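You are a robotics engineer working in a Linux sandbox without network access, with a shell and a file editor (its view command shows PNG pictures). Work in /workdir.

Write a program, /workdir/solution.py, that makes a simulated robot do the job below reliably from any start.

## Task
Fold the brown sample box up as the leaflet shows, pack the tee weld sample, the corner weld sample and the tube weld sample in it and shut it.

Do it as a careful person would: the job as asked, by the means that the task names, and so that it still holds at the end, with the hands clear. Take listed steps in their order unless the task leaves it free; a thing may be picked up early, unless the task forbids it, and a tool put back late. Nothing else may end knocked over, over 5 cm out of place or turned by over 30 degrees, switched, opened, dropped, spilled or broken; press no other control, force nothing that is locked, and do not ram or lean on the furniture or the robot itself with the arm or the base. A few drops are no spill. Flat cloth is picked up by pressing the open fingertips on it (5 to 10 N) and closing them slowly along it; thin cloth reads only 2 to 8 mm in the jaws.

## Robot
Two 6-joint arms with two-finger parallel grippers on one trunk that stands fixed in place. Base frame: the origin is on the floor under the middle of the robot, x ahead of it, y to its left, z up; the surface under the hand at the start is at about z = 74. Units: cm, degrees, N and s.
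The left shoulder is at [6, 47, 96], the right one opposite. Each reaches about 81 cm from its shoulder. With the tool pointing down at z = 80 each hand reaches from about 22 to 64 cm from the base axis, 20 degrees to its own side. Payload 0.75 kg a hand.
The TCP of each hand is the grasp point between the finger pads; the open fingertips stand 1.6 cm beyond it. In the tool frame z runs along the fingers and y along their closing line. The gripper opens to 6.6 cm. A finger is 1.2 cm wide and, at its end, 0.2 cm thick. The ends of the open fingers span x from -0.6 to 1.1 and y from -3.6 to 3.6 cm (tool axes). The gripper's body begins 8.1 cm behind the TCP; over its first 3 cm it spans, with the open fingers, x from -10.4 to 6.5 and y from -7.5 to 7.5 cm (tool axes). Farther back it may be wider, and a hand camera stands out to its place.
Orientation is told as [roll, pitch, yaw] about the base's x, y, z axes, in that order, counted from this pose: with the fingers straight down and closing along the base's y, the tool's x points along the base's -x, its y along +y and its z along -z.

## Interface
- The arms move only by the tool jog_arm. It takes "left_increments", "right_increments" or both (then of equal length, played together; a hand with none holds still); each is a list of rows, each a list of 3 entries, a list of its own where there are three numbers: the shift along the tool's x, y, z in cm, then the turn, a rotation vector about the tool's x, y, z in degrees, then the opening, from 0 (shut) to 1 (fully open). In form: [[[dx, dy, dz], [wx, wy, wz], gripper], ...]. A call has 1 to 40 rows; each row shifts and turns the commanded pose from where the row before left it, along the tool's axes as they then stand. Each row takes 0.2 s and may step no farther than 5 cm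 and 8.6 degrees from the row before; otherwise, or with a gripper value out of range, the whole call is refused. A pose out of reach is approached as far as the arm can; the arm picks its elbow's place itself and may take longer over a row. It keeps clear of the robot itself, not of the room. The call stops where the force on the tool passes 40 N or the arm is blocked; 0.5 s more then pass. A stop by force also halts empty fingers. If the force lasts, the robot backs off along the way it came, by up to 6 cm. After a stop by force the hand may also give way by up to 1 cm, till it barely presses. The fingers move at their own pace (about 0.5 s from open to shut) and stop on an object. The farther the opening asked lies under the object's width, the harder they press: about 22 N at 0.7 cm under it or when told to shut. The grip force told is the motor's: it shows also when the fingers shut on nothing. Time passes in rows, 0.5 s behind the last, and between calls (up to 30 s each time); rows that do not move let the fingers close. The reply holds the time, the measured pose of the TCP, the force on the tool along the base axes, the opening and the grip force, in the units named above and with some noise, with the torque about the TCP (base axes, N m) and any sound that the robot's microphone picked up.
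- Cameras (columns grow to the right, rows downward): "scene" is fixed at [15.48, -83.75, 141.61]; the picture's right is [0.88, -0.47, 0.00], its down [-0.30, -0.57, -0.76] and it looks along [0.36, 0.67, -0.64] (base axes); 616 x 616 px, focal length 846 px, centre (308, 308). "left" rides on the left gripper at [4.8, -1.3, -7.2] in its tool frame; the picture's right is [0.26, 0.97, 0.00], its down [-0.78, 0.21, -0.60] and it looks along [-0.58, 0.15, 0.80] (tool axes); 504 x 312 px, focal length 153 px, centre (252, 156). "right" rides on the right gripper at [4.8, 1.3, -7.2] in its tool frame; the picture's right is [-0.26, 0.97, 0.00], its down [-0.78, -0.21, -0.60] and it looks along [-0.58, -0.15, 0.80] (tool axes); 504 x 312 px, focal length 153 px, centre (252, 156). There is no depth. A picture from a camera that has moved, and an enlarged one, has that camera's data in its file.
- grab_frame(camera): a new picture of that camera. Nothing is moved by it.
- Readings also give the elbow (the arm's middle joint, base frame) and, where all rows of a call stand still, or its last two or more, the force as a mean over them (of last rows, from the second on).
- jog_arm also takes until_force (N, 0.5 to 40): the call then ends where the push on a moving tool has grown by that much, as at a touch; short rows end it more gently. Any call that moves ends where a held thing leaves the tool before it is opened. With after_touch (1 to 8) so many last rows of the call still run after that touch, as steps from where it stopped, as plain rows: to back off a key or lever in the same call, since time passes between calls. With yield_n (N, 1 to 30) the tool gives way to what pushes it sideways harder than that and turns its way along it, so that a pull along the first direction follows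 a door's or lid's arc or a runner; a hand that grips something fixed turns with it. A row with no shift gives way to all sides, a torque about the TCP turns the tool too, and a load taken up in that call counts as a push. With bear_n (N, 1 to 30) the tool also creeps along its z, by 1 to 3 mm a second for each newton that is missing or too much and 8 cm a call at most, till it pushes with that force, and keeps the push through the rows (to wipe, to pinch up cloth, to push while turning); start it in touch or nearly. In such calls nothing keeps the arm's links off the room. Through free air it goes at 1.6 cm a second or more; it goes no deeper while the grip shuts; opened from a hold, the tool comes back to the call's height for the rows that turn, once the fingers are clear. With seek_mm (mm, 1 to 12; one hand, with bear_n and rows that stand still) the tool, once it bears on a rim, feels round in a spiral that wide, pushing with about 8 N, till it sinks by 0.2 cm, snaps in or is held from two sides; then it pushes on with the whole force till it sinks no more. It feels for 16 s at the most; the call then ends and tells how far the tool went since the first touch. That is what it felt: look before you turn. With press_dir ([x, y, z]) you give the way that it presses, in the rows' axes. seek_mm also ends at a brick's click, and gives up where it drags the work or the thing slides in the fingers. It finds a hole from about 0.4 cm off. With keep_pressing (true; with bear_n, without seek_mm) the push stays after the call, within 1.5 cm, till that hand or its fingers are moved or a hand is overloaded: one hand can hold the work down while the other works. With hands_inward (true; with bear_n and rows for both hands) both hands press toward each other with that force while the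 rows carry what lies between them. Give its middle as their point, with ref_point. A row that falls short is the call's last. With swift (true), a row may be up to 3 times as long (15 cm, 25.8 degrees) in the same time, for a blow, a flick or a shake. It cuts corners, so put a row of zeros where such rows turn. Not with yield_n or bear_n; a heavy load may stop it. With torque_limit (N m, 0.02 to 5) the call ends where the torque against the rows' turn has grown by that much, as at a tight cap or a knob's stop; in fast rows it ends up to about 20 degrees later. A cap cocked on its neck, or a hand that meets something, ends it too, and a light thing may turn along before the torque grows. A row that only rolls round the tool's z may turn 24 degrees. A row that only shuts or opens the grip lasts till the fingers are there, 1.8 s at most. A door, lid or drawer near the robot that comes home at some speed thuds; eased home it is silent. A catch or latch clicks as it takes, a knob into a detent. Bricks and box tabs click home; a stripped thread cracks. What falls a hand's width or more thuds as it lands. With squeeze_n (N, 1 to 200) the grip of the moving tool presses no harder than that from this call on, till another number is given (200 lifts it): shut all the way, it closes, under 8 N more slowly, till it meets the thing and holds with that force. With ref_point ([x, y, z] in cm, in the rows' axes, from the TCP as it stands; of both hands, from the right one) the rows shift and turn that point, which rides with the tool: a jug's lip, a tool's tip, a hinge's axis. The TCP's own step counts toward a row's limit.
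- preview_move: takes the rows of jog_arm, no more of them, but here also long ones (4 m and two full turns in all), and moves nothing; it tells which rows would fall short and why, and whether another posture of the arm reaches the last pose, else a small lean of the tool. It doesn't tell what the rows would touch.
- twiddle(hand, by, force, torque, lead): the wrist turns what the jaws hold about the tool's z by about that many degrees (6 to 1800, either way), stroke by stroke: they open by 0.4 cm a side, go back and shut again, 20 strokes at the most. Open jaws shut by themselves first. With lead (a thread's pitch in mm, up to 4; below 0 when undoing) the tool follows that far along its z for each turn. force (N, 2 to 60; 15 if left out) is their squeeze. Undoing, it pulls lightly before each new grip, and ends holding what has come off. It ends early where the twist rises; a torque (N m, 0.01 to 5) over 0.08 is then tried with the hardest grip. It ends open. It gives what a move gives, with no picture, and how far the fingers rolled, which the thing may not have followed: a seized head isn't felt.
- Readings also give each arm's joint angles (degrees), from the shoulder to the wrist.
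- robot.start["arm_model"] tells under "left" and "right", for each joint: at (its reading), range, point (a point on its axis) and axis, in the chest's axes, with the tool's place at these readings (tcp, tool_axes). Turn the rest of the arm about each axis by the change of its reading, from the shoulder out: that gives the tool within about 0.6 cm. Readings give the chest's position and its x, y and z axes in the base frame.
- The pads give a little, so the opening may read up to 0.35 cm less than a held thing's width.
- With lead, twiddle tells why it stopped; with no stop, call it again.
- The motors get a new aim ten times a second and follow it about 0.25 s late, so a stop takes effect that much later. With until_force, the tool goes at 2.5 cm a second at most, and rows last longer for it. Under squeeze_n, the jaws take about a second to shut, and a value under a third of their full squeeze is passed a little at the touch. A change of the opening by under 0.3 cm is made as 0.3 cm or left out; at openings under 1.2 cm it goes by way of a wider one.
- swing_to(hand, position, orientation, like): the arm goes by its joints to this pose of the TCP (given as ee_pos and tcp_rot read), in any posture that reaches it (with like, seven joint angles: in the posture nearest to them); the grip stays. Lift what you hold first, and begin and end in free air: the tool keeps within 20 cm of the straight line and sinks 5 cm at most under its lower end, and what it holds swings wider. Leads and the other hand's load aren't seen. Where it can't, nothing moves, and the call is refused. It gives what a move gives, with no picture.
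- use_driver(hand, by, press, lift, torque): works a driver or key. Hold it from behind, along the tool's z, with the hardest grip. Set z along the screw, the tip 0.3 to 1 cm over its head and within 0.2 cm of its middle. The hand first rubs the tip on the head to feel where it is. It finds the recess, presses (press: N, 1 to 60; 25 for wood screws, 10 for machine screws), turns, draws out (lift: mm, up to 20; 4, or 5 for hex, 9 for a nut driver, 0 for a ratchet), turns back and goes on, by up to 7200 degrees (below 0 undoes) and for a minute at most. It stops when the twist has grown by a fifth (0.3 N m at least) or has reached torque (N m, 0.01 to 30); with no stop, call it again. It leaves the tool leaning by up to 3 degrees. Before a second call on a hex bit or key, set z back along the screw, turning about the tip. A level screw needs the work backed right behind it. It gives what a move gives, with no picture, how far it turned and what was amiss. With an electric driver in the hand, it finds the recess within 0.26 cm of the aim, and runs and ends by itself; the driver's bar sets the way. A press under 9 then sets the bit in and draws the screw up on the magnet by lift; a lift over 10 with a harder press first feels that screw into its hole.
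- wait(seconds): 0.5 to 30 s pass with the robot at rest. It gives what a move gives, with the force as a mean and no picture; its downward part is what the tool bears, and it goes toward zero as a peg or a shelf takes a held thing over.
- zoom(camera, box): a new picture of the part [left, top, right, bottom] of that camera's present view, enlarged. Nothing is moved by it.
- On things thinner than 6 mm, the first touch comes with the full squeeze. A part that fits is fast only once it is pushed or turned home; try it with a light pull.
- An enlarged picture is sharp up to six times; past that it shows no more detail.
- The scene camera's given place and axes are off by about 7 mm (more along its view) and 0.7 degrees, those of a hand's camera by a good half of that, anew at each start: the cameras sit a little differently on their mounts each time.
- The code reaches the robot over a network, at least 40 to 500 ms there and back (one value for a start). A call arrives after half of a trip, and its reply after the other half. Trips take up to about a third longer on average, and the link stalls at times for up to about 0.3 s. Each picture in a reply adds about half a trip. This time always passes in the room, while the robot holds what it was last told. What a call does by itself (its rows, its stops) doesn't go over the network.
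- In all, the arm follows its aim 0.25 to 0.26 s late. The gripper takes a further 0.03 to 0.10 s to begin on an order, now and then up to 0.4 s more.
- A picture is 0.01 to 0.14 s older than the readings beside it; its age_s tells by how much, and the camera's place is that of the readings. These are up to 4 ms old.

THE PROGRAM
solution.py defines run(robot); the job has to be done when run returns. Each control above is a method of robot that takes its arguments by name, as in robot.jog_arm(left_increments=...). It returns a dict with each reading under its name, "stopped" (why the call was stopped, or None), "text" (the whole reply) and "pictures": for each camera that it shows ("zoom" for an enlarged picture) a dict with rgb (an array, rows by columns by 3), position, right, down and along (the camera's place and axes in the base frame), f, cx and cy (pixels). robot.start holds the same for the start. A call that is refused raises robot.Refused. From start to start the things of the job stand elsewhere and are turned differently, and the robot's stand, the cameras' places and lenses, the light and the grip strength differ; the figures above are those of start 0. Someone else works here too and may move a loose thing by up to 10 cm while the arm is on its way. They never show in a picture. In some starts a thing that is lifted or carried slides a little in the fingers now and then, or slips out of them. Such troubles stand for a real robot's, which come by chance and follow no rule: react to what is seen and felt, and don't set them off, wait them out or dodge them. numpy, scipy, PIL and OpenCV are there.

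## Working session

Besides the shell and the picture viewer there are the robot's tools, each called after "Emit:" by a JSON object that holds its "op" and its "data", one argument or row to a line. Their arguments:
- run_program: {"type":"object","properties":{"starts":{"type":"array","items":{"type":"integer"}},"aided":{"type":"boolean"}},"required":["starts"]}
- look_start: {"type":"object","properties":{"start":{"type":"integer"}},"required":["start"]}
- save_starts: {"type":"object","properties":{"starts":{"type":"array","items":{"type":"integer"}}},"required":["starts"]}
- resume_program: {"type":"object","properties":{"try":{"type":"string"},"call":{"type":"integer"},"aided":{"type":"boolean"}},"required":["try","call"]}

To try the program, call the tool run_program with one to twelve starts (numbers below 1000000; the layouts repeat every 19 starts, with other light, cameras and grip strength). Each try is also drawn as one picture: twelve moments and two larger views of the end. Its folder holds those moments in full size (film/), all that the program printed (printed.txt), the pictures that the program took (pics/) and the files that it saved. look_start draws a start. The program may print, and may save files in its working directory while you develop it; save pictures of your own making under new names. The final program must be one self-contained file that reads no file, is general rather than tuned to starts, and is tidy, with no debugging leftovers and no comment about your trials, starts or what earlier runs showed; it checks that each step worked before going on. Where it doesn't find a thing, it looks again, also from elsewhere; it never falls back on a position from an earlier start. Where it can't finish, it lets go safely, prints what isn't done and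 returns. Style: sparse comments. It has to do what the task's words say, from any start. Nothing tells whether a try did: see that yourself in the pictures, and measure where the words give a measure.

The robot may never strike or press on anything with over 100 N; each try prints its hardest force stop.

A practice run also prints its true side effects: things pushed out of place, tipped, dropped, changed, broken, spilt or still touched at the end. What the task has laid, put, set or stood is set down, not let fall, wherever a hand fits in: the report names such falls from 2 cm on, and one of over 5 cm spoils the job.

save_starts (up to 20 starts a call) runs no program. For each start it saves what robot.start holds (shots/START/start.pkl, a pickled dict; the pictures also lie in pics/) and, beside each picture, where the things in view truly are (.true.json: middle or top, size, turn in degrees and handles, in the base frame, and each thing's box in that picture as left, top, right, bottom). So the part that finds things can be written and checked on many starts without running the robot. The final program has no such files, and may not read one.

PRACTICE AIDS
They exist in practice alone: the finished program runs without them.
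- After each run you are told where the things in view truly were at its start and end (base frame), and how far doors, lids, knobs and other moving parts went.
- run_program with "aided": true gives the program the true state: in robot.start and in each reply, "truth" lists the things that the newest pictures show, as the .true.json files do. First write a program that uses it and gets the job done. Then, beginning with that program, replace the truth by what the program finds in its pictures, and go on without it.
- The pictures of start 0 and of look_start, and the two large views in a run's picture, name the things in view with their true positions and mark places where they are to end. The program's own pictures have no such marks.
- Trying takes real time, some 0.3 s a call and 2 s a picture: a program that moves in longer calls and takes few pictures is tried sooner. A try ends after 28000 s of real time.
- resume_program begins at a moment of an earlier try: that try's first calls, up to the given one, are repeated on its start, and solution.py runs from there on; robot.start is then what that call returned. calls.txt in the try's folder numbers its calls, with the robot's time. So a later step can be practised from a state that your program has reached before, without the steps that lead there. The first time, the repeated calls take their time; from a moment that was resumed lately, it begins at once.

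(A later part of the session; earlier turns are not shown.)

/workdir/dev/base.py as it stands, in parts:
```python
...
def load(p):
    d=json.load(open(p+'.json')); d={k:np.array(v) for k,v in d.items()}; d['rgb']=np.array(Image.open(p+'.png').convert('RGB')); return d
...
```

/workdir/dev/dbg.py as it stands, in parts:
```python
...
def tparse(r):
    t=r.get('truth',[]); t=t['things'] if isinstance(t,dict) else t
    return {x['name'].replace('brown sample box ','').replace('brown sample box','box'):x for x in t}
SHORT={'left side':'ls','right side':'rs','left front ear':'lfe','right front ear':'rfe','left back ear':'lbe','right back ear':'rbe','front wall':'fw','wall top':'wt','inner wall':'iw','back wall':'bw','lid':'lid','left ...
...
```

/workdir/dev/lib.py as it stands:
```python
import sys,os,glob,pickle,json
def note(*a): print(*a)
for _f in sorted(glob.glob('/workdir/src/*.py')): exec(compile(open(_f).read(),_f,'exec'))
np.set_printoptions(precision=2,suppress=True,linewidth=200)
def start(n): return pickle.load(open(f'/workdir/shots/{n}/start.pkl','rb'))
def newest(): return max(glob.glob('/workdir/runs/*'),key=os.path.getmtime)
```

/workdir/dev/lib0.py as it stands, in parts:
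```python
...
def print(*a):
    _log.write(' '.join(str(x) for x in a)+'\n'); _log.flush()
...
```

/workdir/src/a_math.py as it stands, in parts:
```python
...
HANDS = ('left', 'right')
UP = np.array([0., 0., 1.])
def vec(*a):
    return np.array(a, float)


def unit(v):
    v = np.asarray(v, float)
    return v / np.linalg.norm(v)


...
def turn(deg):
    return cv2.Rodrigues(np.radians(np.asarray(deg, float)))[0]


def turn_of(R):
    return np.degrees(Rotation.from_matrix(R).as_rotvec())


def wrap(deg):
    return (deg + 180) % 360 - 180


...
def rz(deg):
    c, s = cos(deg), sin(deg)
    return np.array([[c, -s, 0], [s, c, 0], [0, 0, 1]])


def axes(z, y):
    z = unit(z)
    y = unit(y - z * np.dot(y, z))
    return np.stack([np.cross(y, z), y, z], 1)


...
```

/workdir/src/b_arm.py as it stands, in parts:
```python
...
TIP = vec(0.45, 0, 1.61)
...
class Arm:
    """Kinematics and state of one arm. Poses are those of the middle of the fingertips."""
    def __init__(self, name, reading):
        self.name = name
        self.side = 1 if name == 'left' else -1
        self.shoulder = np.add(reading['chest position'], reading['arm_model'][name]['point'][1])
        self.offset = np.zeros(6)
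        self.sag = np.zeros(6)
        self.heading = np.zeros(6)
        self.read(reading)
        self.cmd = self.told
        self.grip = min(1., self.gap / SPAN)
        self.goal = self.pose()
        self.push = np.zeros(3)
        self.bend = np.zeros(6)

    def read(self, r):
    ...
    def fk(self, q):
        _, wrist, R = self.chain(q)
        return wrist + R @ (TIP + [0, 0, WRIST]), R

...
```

View /tmp/m.png

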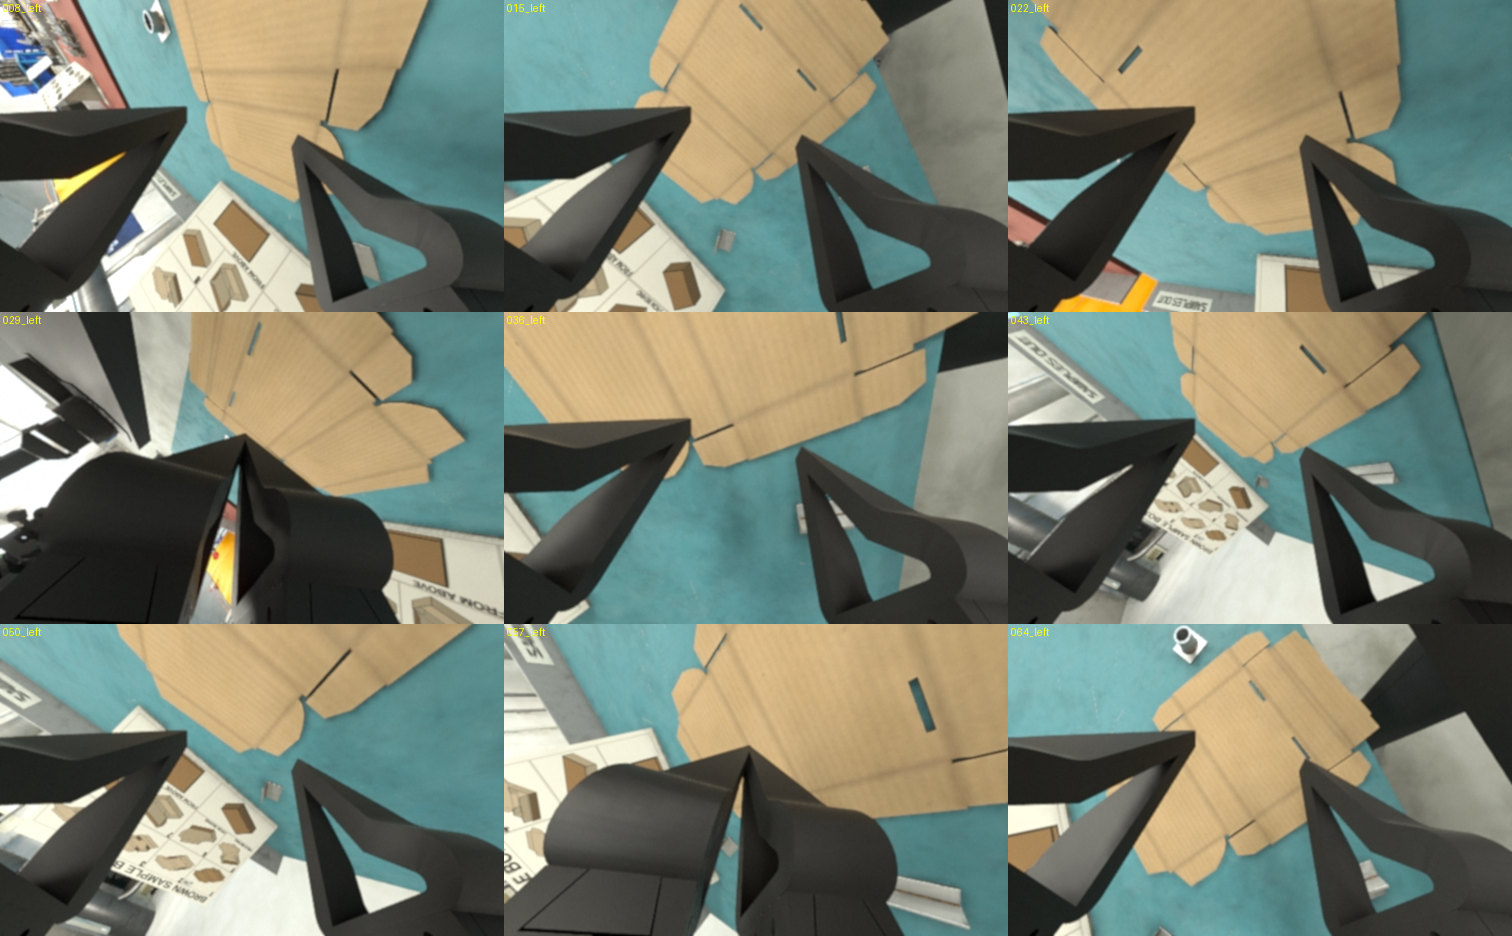

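View /tmp/m1.png

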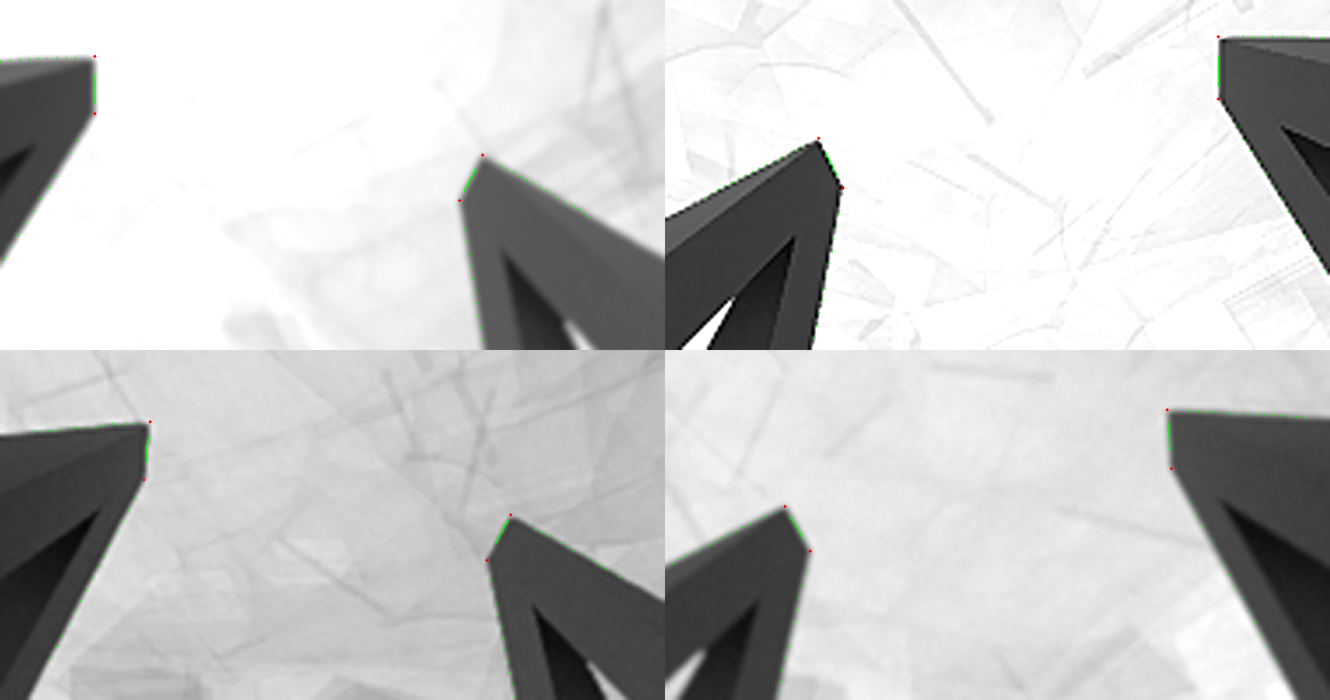

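```bash
cd /workdir && cat > src/c_box.py <<'EOF'
# ---------------------------------------------------------------- the box

TABLE = 74.0
HALF_CARD = 0.15
SIDE_X, SIDE_END, EAR_Y, WALL_Y, HEIGHT = 9.15, 13.05, 5.32, 5.65, 3.91
TOP_Y, INNER_Y, INNER_END = 9.56, 10.24, 13.81
WING_X, WING_END, FLAP_Y, FLAP_END = 8.77, 11.83, 19.87, 22.9


def mirrored(half):
    return half + [(-x, y) for x, y in half[::-1]]


def blank_panels():
    """Per panel: parent, direction away from its crease, the crease's distance, outline on the flat blank."""
    panels = {
        'base': (None, None, 0, mirrored([(SIDE_X, -WALL_Y), (SIDE_X, WALL_Y)])),
        'front': ('base', (0, -1), WALL_Y, mirrored([(9.27, -TOP_Y), (9.27, -6.18), (SIDE_X, -WALL_Y)])),
        'top': ('front', (0, -1), TOP_Y, mirrored([(8.85, -INNER_Y), (8.85, -TOP_Y)])),
        'inner': ('top', (0, -1), INNER_Y, mirrored([(8.56, -INNER_END), (8.85, -INNER_Y)])),
        'back': ('base', (0, 1), WALL_Y, mirrored([(SIDE_X, WALL_Y), (SIDE_X, TOP_Y)])),
        'lid': ('back', (0, 1), TOP_Y, mirrored([(WING_X, TOP_Y), (WING_X, FLAP_Y)])),
        'flap': ('lid', (0, 1), FLAP_Y, mirrored([(8.2, FLAP_Y), (7.08, FLAP_END)]))}
    for s in (1, -1):
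        for name, parent, away, crease, outline in (
                ('side', 'base', (s, 0), SIDE_X, [(SIDE_X, -5.33), (SIDE_END, -5.33), (SIDE_END, 5.33), (SIDE_X, 5.33)]),
                ('front ear', ('side', s), (0, -1), EAR_Y,
                 [(9.47, -10.27), (11.82, -10.27), (12.85, -8.28), (12.85, -EAR_Y), (9.47, -EAR_Y)]),
                ('back ear', ('side', s), (0, 1), EAR_Y, [(9.48, EAR_Y), (12.85, EAR_Y), (12.85, 7.95), (11.87, 9.9), (9.48, 9.9)]),
                ('tab', 'inner', None, 0, [(3.46, -14.11), (6.57, -14.11), (6.75, -INNER_END), (3.29, -INNER_END)]),
                ('wing', 'lid', (s, 0), WING_X, [(WING_X, 10.15), (9.35, 10.3), (9.97, 10.71), (10.61, 11.42), (11.23, 12.32),
                                                 (WING_END, 13.56), (WING_END, 17.94), (WING_X, 19.13)])):
            panels[name, s] = (parent, away, crease, [(s * x, y) for x, y in outline][::s])
    return panels


class Panel:
    def __init__(self, parent, away, crease, outline):
        self.parent, self.away = parent, away and vec(*away, 0)
        self.pivot = away and self.away * crease + UP * HALF_CARD
        self.corners = np.c_[outline, np.full(len(outline), HALF_CARD)]
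        sides = np.roll(self.corners, -1, 0) - self.corners
        self.normals = np.array([unit(np.cross(d, UP)) for d in sides])
        counts = (np.linalg.norm(sides, axis=1) / 0.4).astype(int)
        self.rim = np.array([a + d * (i + 0.5) / n for a, d, n in zip(self.corners, sides, counts) for i in range(n)])
        self.rim_normals = np.repeat(self.normals, counts, 0)

    def holds(self, points):
        return (points @ self.normals.T < (self.corners * self.normals).sum(1)).all(-1)


PANELS = {name: Panel(*data) for name, data in blank_panels().items()}
CREASES = [name for name, panel in PANELS.items() if panel.away is not None]


class Box:
    """Place (x, y, yaw) and crease angles. Its own axes: X along the long side, Y towards the lid."""

    def __init__(self, place, angles=()):
        self.place = np.array(place, float)
        self.angles = {**dict.fromkeys(CREASES, 0.), **dict(angles)}
        self.origin, self.axes = vec(*self.place[:2], TABLE), rz(self.place[2])

    def bent(self, angles):
        return Box(self.place, {**self.angles, **angles})

    def world(self, p):
        return self.origin + np.asarray(p, float) @ self.axes.T

    def local(self, p):
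        return (np.asarray(p, float) - self.origin) @ self.axes

    def frames(self):
        frames = {None: (self.axes, self.origin)}
        for name, panel in PANELS.items():
            R, t = frames[panel.parent]
            if self.angles.get(name):
                Q = turn(np.cross(panel.away, UP) * self.angles[name])
                R, t = R @ Q, t + R @ (panel.pivot - Q @ panel.pivot)
            frames[name] = (R, t)
        del frames[None]
        return frames


def card_depth(frames, eye, rays):
    """How far along each ray the nearest panel lies."""
    depth = np.full(len(rays), np.inf)
    for name, (R, t) in frames.items():
        o, d = (eye - t) @ R, rays @ R
        far = (HALF_CARD - o[2]) / np.where(np.abs(d[:, 2]) < 1e-6, 1e-6, d[:, 2])
        depth = np.where((far > 0) & (far < depth) & PANELS[name].holds(o + d * far[:, None]), far, depth)
    return depth


EOF
cat > src/d_sight.py <<'EOF'
# ---------------------------------------------------------------- pictures

FINGER_EDGES = [[(0.96, 3.27, 1.61), (1.52, 4.31, -1.)], [(0.96, 3.27, 1.61), (-0.06, 3.27, 1.61)],
                [(-0.06, 3.27, 1.61), (-0.96, 3.51, -1.)]]


def sample(image, uv, order=1):
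    return map_coordinates(image, [uv[..., 1] - 0.5, uv[..., 0] - 0.5], order=order)


class View:
    """A picture, sorted into card and table, with the pose that its camera is believed to have."""

    def __init__(self, picture, arm=None):
        self.f, self.centre, self.arm = picture['f'], vec(picture['cx'], picture['cy']), arm
        self.eye = vec(*picture['position'])
        self.axes = np.stack([picture['right'], picture['down'], picture['along']], 1)
        self.given = (self.eye, self.axes)
        if arm:
            p, R = arm.told
            self.q, self.gap = arm.q, arm.gap
            self.given = ((self.eye - p) @ R - TIP, R.T @ self.axes)
        self.rgb = picture['rgb'].astype(np.float32)
        r, g, b = cv2.split(cv2.GaussianBlur(self.rgb, (0, 0), 0.7))
        total = r + g + b + 1
        self.card = (r - b > 0.1 * total) & (r > g) & (g > b) & (r > 45)
        self.table = (g - r > 0.06 * total) & (b - r > 0.05 * total) & (total > 90)
        self.kind = self.card.astype(np.float32) - self.table
        self.tone = self.rgb[..., 0] - 0.3 * self.rgb[..., 2]

    def pose(self, mount, offset=None):
        eye, axes_ = self.given[0] + mount[:3], turn(mount[3:]) @ self.given[1]
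        if self.arm:
            p, R = self.arm.fk(self.q + offset)
            eye, axes_ = p + R @ eye, R @ axes_
        return eye, axes_

    def project(self, points, pose=None):
        eye, axes_ = pose or (self.eye, self.axes)
        d = (points - eye) @ axes_
        return self.centre + self.f * d[..., :2] / np.maximum(d[..., 2:], 0.01)

    def rays(self, uv):
        return np.c_[(uv - self.centre) / self.f, np.ones(len(uv))] @ self.axes.T

    def shows(self, uv, margin=0):
        return ((uv > margin) & (uv < vec(*self.card.shape[::-1]) - margin)).all(-1)

    def outline(self, frames):
        """Rim points that should stand out against the table: panel index, flat point, pixel and outward normal."""
        index, flat, here, beside, out = [], [], [], [], []
        for i, (name, (R, t)) in enumerate(frames.items()):
            rim, normals = PANELS[name].rim, PANELS[name].rim_normals
            along = np.cross(UP, normals)
            away = np.cross(along, rim - (self.eye - t) @ R)
            away *= np.sign((away * normals).sum(1))[:, None]
            points = rim + np.outer(np.sign(away[:, 2]), UP * HALF_CARD)
            index += [i] * len(rim)
            flat.append(points)
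            for store, p in ((here, points), (beside, points + 0.01 * along), (out, points + 1e-3 * away)):
                store.append(self.project(p @ R.T + t))
        index, flat, uv = np.array(index), np.concatenate(flat), np.concatenate(here)
        n = (np.concatenate(beside) - uv)[:, ::-1] * [1, -1]
        n *= (np.sign((n * (np.concatenate(out) - uv)).sum(1)) / (np.linalg.norm(n, axis=1) + 1e-9))[:, None]
        keep = self.shows(uv, 4)
        for step in (0.5, 3.5):
            keep[keep] = np.isinf(card_depth(frames, self.eye, self.rays(uv[keep] + step * n[keep])))
        return index[keep], flat[keep], uv[keep], n[keep]

    def edges(self, uv, n, reach):
        """The nearest step from card to table along each normal: how far off, and whether there is one."""
        s = np.arange(-reach - 3, reach + 3.1, 0.5)
        line = uv[:, None] + n[:, None] * s[:, None]
        kind, tone = sample(self.kind, line, 0), sample(self.tone, line)
        drop = np.maximum(tone[:, 5:-7] - tone[:, 7:-5], 0) * (kind[:, 1:-11] > 0) * (kind[:, 11:-1] < 0)
        s = s[6:-6]
        nearest = s[np.where(drop > 4, np.abs(s), np.inf).argmin(1)]
        drop = drop * (np.abs(s - nearest[:, None]) < 3.1)
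        weight = np.maximum(drop - 0.6 * drop.max(1, initial=0)[:, None], 0)
        return weight @ s / (weight.sum(1) + 1e-9), drop.max(1, initial=0) > 4


def align(views, model, spread, reaches):
    """Fits model(x) -> (box, camera poses) to the outlines. Gives x, its covariance, and outline points matched and missed."""
    x, spread = np.zeros(len(spread)), np.array(spread, float)
    for reach in reaches:
        box, poses = model(x)
        frames, pairs = box.frames(), []
        for view, pose in zip(views, poses):
            view.eye, view.axes = pose
            index, flat, uv, n = view.outline(frames)
            off, found = view.edges(uv, n, reach)
            pairs.append((index[found], flat[found], (uv + n * off[:, None])[found], n[found]))
        scale = max(0.5, reach / 5)

        def misses(x):
            box, poses = model(x)
            R, t = map(np.array, zip(*box.frames().values()))
            return np.concatenate([((view.project(np.einsum('nij,nj->ni', R[index], flat) + t[index], pose) - uv) * n).sum(1)
                                   for view, pose, (index, flat, uv, n) in zip(views, poses, pairs)])

        for _ in range(3):
            miss = misses(x)
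            weight = 1 / (scale**2 + miss**2) / 4
            J = np.array([misses(x + 1e-3 * e) - miss for e in np.eye(len(x))]).T * 1e3
            cover = np.linalg.inv(J.T * weight @ J + np.diag(spread**-2))
            x = x - cover @ (J.T * weight @ miss + x / spread**2)
    box, poses = model(x)
    frames, matched, missed = box.frames(), 0, 0
    for view, pose in zip(views, poses):
        view.eye, view.axes = pose
        _, _, uv, n = view.outline(frames)
        off, found = view.edges(uv, n, 2)
        matched += (found & (np.abs(off) < 1.2)).sum()
        missed += ((sample(view.kind, uv - 3 * n, 0) < 0) | (sample(view.kind, uv + 3 * n, 0) > 0)).sum()
    return x, cover, matched, missed


def place_camera(view, box, shift=2., twist=4., reaches=(40, 25, 15, 8, 4, 2, 2)):
    eye, axes_ = view.eye, view.axes
    return align([view], lambda x: (box, [(eye + x[:3], turn(x[3:]) @ axes_)]), [shift] * 3 + [twist] * 3, reaches)


def place_box(views, box, loose=(), shift=1., reaches=(16, 8, 4, 2, 2)):
    """The box as the views show it; loose tells how many degrees each uncertain crease may be off."""
    loose, poses = dict(loose), [(view.eye, view.axes) for view in views]

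    def model(x):
        return Box(box.place + x[:3], {**box.angles, **{k: box.angles[k] + d for k, d in zip(loose, x[3:])}}), poses

    x, cover, matched, missed = align(views, model, [shift, shift, 4 * shift, *loose.values()], reaches)
    return model(x)[0], matched, missed


GRID = np.stack(np.meshgrid(np.arange(0, 110, 0.5), np.arange(-75, 75, 0.5), [TABLE], indexing='ij'), -1)[:, :, 0]


def from_above(view, image, height=0.):
    return sample(image.astype(np.float32), view.project(GRID + UP * height))


def blank_guesses(views):
    """The likeliest place of the flat blank, and the likeliest with the lid the other way."""
    seen = sum(from_above(view, view.kind) for view in views)
    seen = np.pad(np.clip(seen, -1, 1), 54)
    cells = np.stack(np.meshgrid(*[np.arange(-54, 55) / 2] * 2, [0.], indexing='ij'), -1)[:, :, 0]
    guesses = []
    for yaw in range(0, 360, 4):
        shape = sum(panel.holds(cells @ rz(yaw)) for panel in PANELS.values()).clip(0, 1).astype(np.float32)
        score = cv2.matchTemplate(seen, 2 * shape - cv2.dilate(shape, np.ones((11, 11))), cv2.TM_CCORR)
        guesses.append((score.max(), *GRID[np.unravel_index(score.argmax(), score.shape)][:2], wrap(yaw)))
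    best = max(guesses)
    return [Box(g[1:]) for g in (best, max(g for g in guesses if abs(wrap(g[3] - best[3])) > 120))]


def finger_edges(views):
    """Points on the edges of the open fingers: where they are on the hand, their pixels and normals."""
    view = views[0]
    image = np.median([v.rgb[..., 1] for v in views], 0)
    ends = np.array([np.multiply(edge, [1, s, 1]) - TIP for s in (1, -1) for edge in FINGER_EDGES])
    points = ends[:, :1] + np.linspace(0.2, 0.7, 8)[:, None] * (ends[:, 1:] - ends[:, :1])
    inside = np.repeat([[(0.35, 3.6 * s, 0.3) - TIP] for s in (1, -1)], 3, 0)
    best = None
    for rise in np.arange(-1.2, 1.3, 0.2):
        pose = (view.given[0] + view.given[1][:, 2] * rise, view.given[1])
        uv = view.project(points, pose)
        n = np.array([unit(line[-1] - line[0])[::-1] * [1, -1] for line in uv])[:, None]
        n = n * np.sign(((uv - view.project(inside, pose)) * n).sum(-1))[..., None]
        shifts = np.stack(np.meshgrid(*[np.arange(-26, 27.)] * 2), -1).reshape(-1, 1, 1, 2)
        score = (sample(image, uv + shifts + 1.5 * n) - sample(image, uv + shifts - 1.5 * n)).clip(-40, 40).mean((1, 2))
        if best is None or score.max() > best[0]:
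            best = (score.max(), uv + shifts[score.argmax()], n)
    _, uv, n = best
    s = np.arange(-3, 3.1, 0.25)
    line = sample(image, uv[..., None, :] + n[..., None, :] * s[:, None])
    rise = line[..., 4:] - line[..., :-4]
    weight = np.maximum(rise - 0.6 * rise.max(-1, keepdims=True), 1e-9)
    return points, uv + n * (weight @ s[2:-2] / weight.sum(-1))[..., None], n


def calibrate(arms, sightings, boxes):
    """Joint offsets, camera mounts and the blank's places from (view, covariance, index of the place) sightings."""
    fingers = {h: finger_edges([v for v, _, _ in sightings if v.arm is arms[h] and v.gap > 6.4]) for h in HANDS}
    first = {h: next(v for v, _, _ in sightings if v.arm is arms[h]) for h in HANDS}
    noise = np.diag([0.08] * 3 + [0.2] * 3)**2
    whiten = [np.linalg.cholesky(np.linalg.inv(cover + noise)).T for _, cover, _ in sightings]
    spread = np.tile([2.5] * 6 + [0.5] * 3 + [0.4] * 3, 2)

    def misses(x):
        own = dict(zip(HANDS, x[:24].reshape(2, 2, 6)))
        out = [x[:24] / spread]
        for (view, _, k), W in zip(sightings, whiten):
            box, (offset, mount) = Box(boxes[k].place + x[24 + 3 * k:27 + 3 * k]), own[view.arm.name]
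            eye, axes_ = view.pose(mount, offset)
            out.append(W @ np.r_[boxes[k].world(box.local(eye)) - view.eye, turn_of(boxes[k].axes @ box.axes.T @ axes_ @ view.axes.T)])
        for h, (points, uv, n) in fingers.items():
            view, mount = first[h], own[h][1]
            out.append(((view.project(points, (view.given[0] + mount[:3], turn(mount[3:]) @ view.given[1])) - uv) * n).sum(-1).ravel() / 2)
        return np.concatenate(out)

    fit = least_squares(misses, np.zeros(24 + 3 * len(boxes)), loss='soft_l1', f_scale=1.5)
    for h, (offset, mount) in zip(HANDS, fit.x[:24].reshape(2, 2, 6)):
        arms[h].offset, arms[h].mount = offset, mount
    note('calibrated', fit.cost, 'of', len(fit.fun), fit.x)
    return [Box(box.place + d) for box, d in zip(boxes, fit.x[24:].reshape(-1, 3))]


EOF
sed -i 's/        self.offset = np.zeros(6)/        self.offset, self.mount = np.zeros(6), np.zeros(6)/' src/b_arm.py
cat >> dev/lib.py <<'EOF'
import time
def truth_of(n):
    t=json.load(open(f'/workdir/shots/{n}/pics/000_scene.true.json'))['things']
    for k in ('left','right'): t+=json.load(open(f'/workdir/shots/{n}/pics/000_{k}.true.json'))['things']
    return {x['name'].replace('brown sample box ','').replace('brown sample box','box'):x for x in t}
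def draw(v,box,k=1):
    im=cv2.resize(v.rgb.astype(np.uint8),None,fx=k,fy=k,interpolation=cv2.INTER_CUBIC)
    i,f,uv,n=v.outline(box.frames()); off,ok=v.edges(uv,n,2)
    for u,o,g in zip(uv,off,ok): cv2.circle(im,(int(u[0]*k),int(u[1]*k)),1,(0,255,0) if g and abs(o)<1.2 else (255,0,0),-1)
    return im
def sheet(ims,cols,w=None,path='/tmp/m.png'):
    if w: ims=[cv2.resize(i,(w,int(i.shape[0]*w/i.shape[1])),interpolation=cv2.INTER_AREA) for i in ims]
    H=max(i.shape[0] for i in ims);W=max(i.shape[1] for i in ims); out=np.zeros((H*((len(ims)+cols-1)//cols),W*cols,3),np.uint8)
    for k,i in enumerate(ims): out[k//cols*H:k//cols*H+i.shape[0],k%cols*W:k%cols*W+i.shape[1]]=i
    cv2.imwrite(path,out[...,::-1])
EOF
cat > dev/u1.py <<'EOF'
exec(open('/workdir/dev/lib.py').read())
ims=[]
for n in range(19):
    S=start(n); T=truth_of(n)['box']; t=time.time()
    V=[View(S['pictures']['scene'])]+[View(S['pictures'][h],Arm(h,S)) for h in HANDS]
    G=blank_guesses(V); t1=time.time()-t; out=[]
    for g in G:
        r=[]
        for v in V:
            keep=v.eye,v.axes
            x,c,m,ms=place_camera(v,g); r.append((int(m),int(ms)))
            if g is G[0] and v.arm: ims.append(draw(v,g))
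            v.eye,v.axes=keep
        out.append(r)
    print(n,G[0].place-[*T['centre'][:2],T['yaw']],out,round(t1,1),round(time.time()-t,1))
sheet(ims[:20],4,400)
EOF
python3 dev/u1.py
```

```text
0 [-0.2  0.4 -6. ] [[(268, 3), (184, 2), (163, 19)], [(50, 148), (97, 36), (52, 49)]] 1.1 1.6
1 [-0.3  2.5 -3. ] [[(278, 0), (206, 0), (199, 0)], [(96, 112), (90, 57), (96, 58)]] 1.1 1.6
2 [0.6 0.  0. ] [[(274, 1), (171, 0), (180, 0)], [(83, 134), (63, 56), (87, 49)]] 1.0 1.3
3 [ 0.8 -1.3  0. ] [[(245, 1), (82, 1), (189, 1)], [(89, 108), (30, 76), (66, 81)]] 0.7 1.0
4 [-1.5  0.4 -1. ] [[(273, 0), (85, 0), (215, 0)], [(83, 131), (45, 20), (86, 66)]] 0.7 1.0
5 [-0.2  0.5 -1. ] [[(277, 1), (233, 2), (184, 1)], [(94, 111), (122, 45), (115, 53)]] 1.1 1.6
6 [-0.9  1.7 -2. ] [[(278, 1), (161, 0), (149, 1)], [(85, 78), (63, 60), (58, 84)]] 1.1 1.6
7 [-0.9  0.5  0. ] [[(224, 1), (180, 1), (172, 1)], [(85, 98), (93, 59), (83, 57)]] 1.2 1.7
8 [ 0.8  1.3 -1. ] [[(235, 9), (170, 0), (97, 2)], [(77, 108), (67, 59), (62, 47)]] 1.0 1.6
9 [-2.3 -1.4  1. ] [[(249, 1), (100, 0), (80, 0)], [(100, 73), (38, 35), (26, 39)]] 1.2 1.6
10 [-0.1  0.1  4. ] [[(287, 2), (164, 1), (213, 0)], [(70, 151), (80, 49), (100, 68)]] 1.2 1.7
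11 [-0.8  0.1  0. ] [[(279, 3), (116, 2), (136, 0)], [(107, 110), (53, 20), (46, 75)]] 1.1 1.6
12 [-0.5  0.2  1. ] [[(270, 0), (87, 0), (197, 1)], [(125, 53), (31, 43), (79, 44)]] 1.2 1.7
13 [ 0.9  0.2 -2. ] [[(228, 1), (168, 0), (161, 3)], [(76, 100), (74, 69), (61, 58)]] 1.2 1.7
14 [ 0.6 -0.8 -2. ] [[(209, 5), (134, 2), (165, 1)], [(64, 93), (36, 58), (77, 66)]] 1.1 1.6
15 [ 0.9 -0.1 -2. ] [[(278, 0), (183, 1), (197, 1)], [(94, 98), (95, 57), (95, 71)]] 1.1 1.6
16 [ 0.7 -1.1  9. ] [[(182, 3), (168, 0), (146, 0)], [(63, 79), (67, 58), (67, 56)]] 1.0 1.5
17 [-2.   2.2 -1. ] [[(279, 0), (144, 1), (219, 0)], [(102, 104), (48, 59), (95, 60)]] 0.8 1.1
18 [ 0.1 -0.1  0. ] [[(283, 0), (170, 0), (159, 0)], [(81, 117), (80, 65), (88, 42)]] 1.1 1.7
```

```bash
cd /workdir && cat > dev/u2.py <<'EOF'
exec(open('/workdir/dev/lib.py').read())
BALLS=[(0,0,-11.7,4.0),(0,4.5,-11.7,3.6),(0,-4.5,-11.7,3.6),(4.8,0,-9.3,2.0),(-7.8,0,-12,3.2),(-4,0,-15,3),(0,0,-17,3.6),(0,0,-21.6,3.5)]
ims=[]
for n,h in ((0,'right'),(9,'right'),(9,'left'),(16,'right'),(3,'right'),(14,'right'),(12,'left'),(12,'right')):
    S=start(n); v=View(S['pictures']['scene']); a=Arm(h,S); T=truth_of(n)['box']
    place_camera(v,Box([*T['centre'][:2],T['yaw']]),1,1)
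    p,R=a.pose(); c=p-R[:,2]*11; u=v.project(c); d=(c-v.eye)@v.axes[:,2]; s=v.f/d; k=450/(36*s)
    M=np.array([[k,0,225-k*u[0]],[0,k,225-k*u[1]]]); im=cv2.warpAffine(np.clip(255*(v.rgb/255)**.6,0,255).astype(np.uint8),M,(450,450),flags=cv2.INTER_CUBIC)
    for x,y,z,r in BALLS:
        P=p+R@vec(x-.45,y,z); w=v.project(P)*k+M[:,2]; cv2.circle(im,(int(w[0]),int(w[1])),int(r*k*v.f/((P-v.eye)@v.axes[:,2])),(255,0,0),1)
    for sg in (1,-1):
        w=v.project(p+R[:,1]*3.3*sg)*k+M[:,2]; cv2.circle(im,(int(w[0]),int(w[1])),2,(0,255,0),-1)
    ims.append(im)
sheet(ims,4)
EOF
python3 dev/u2.py
```

```text
(no output)
```

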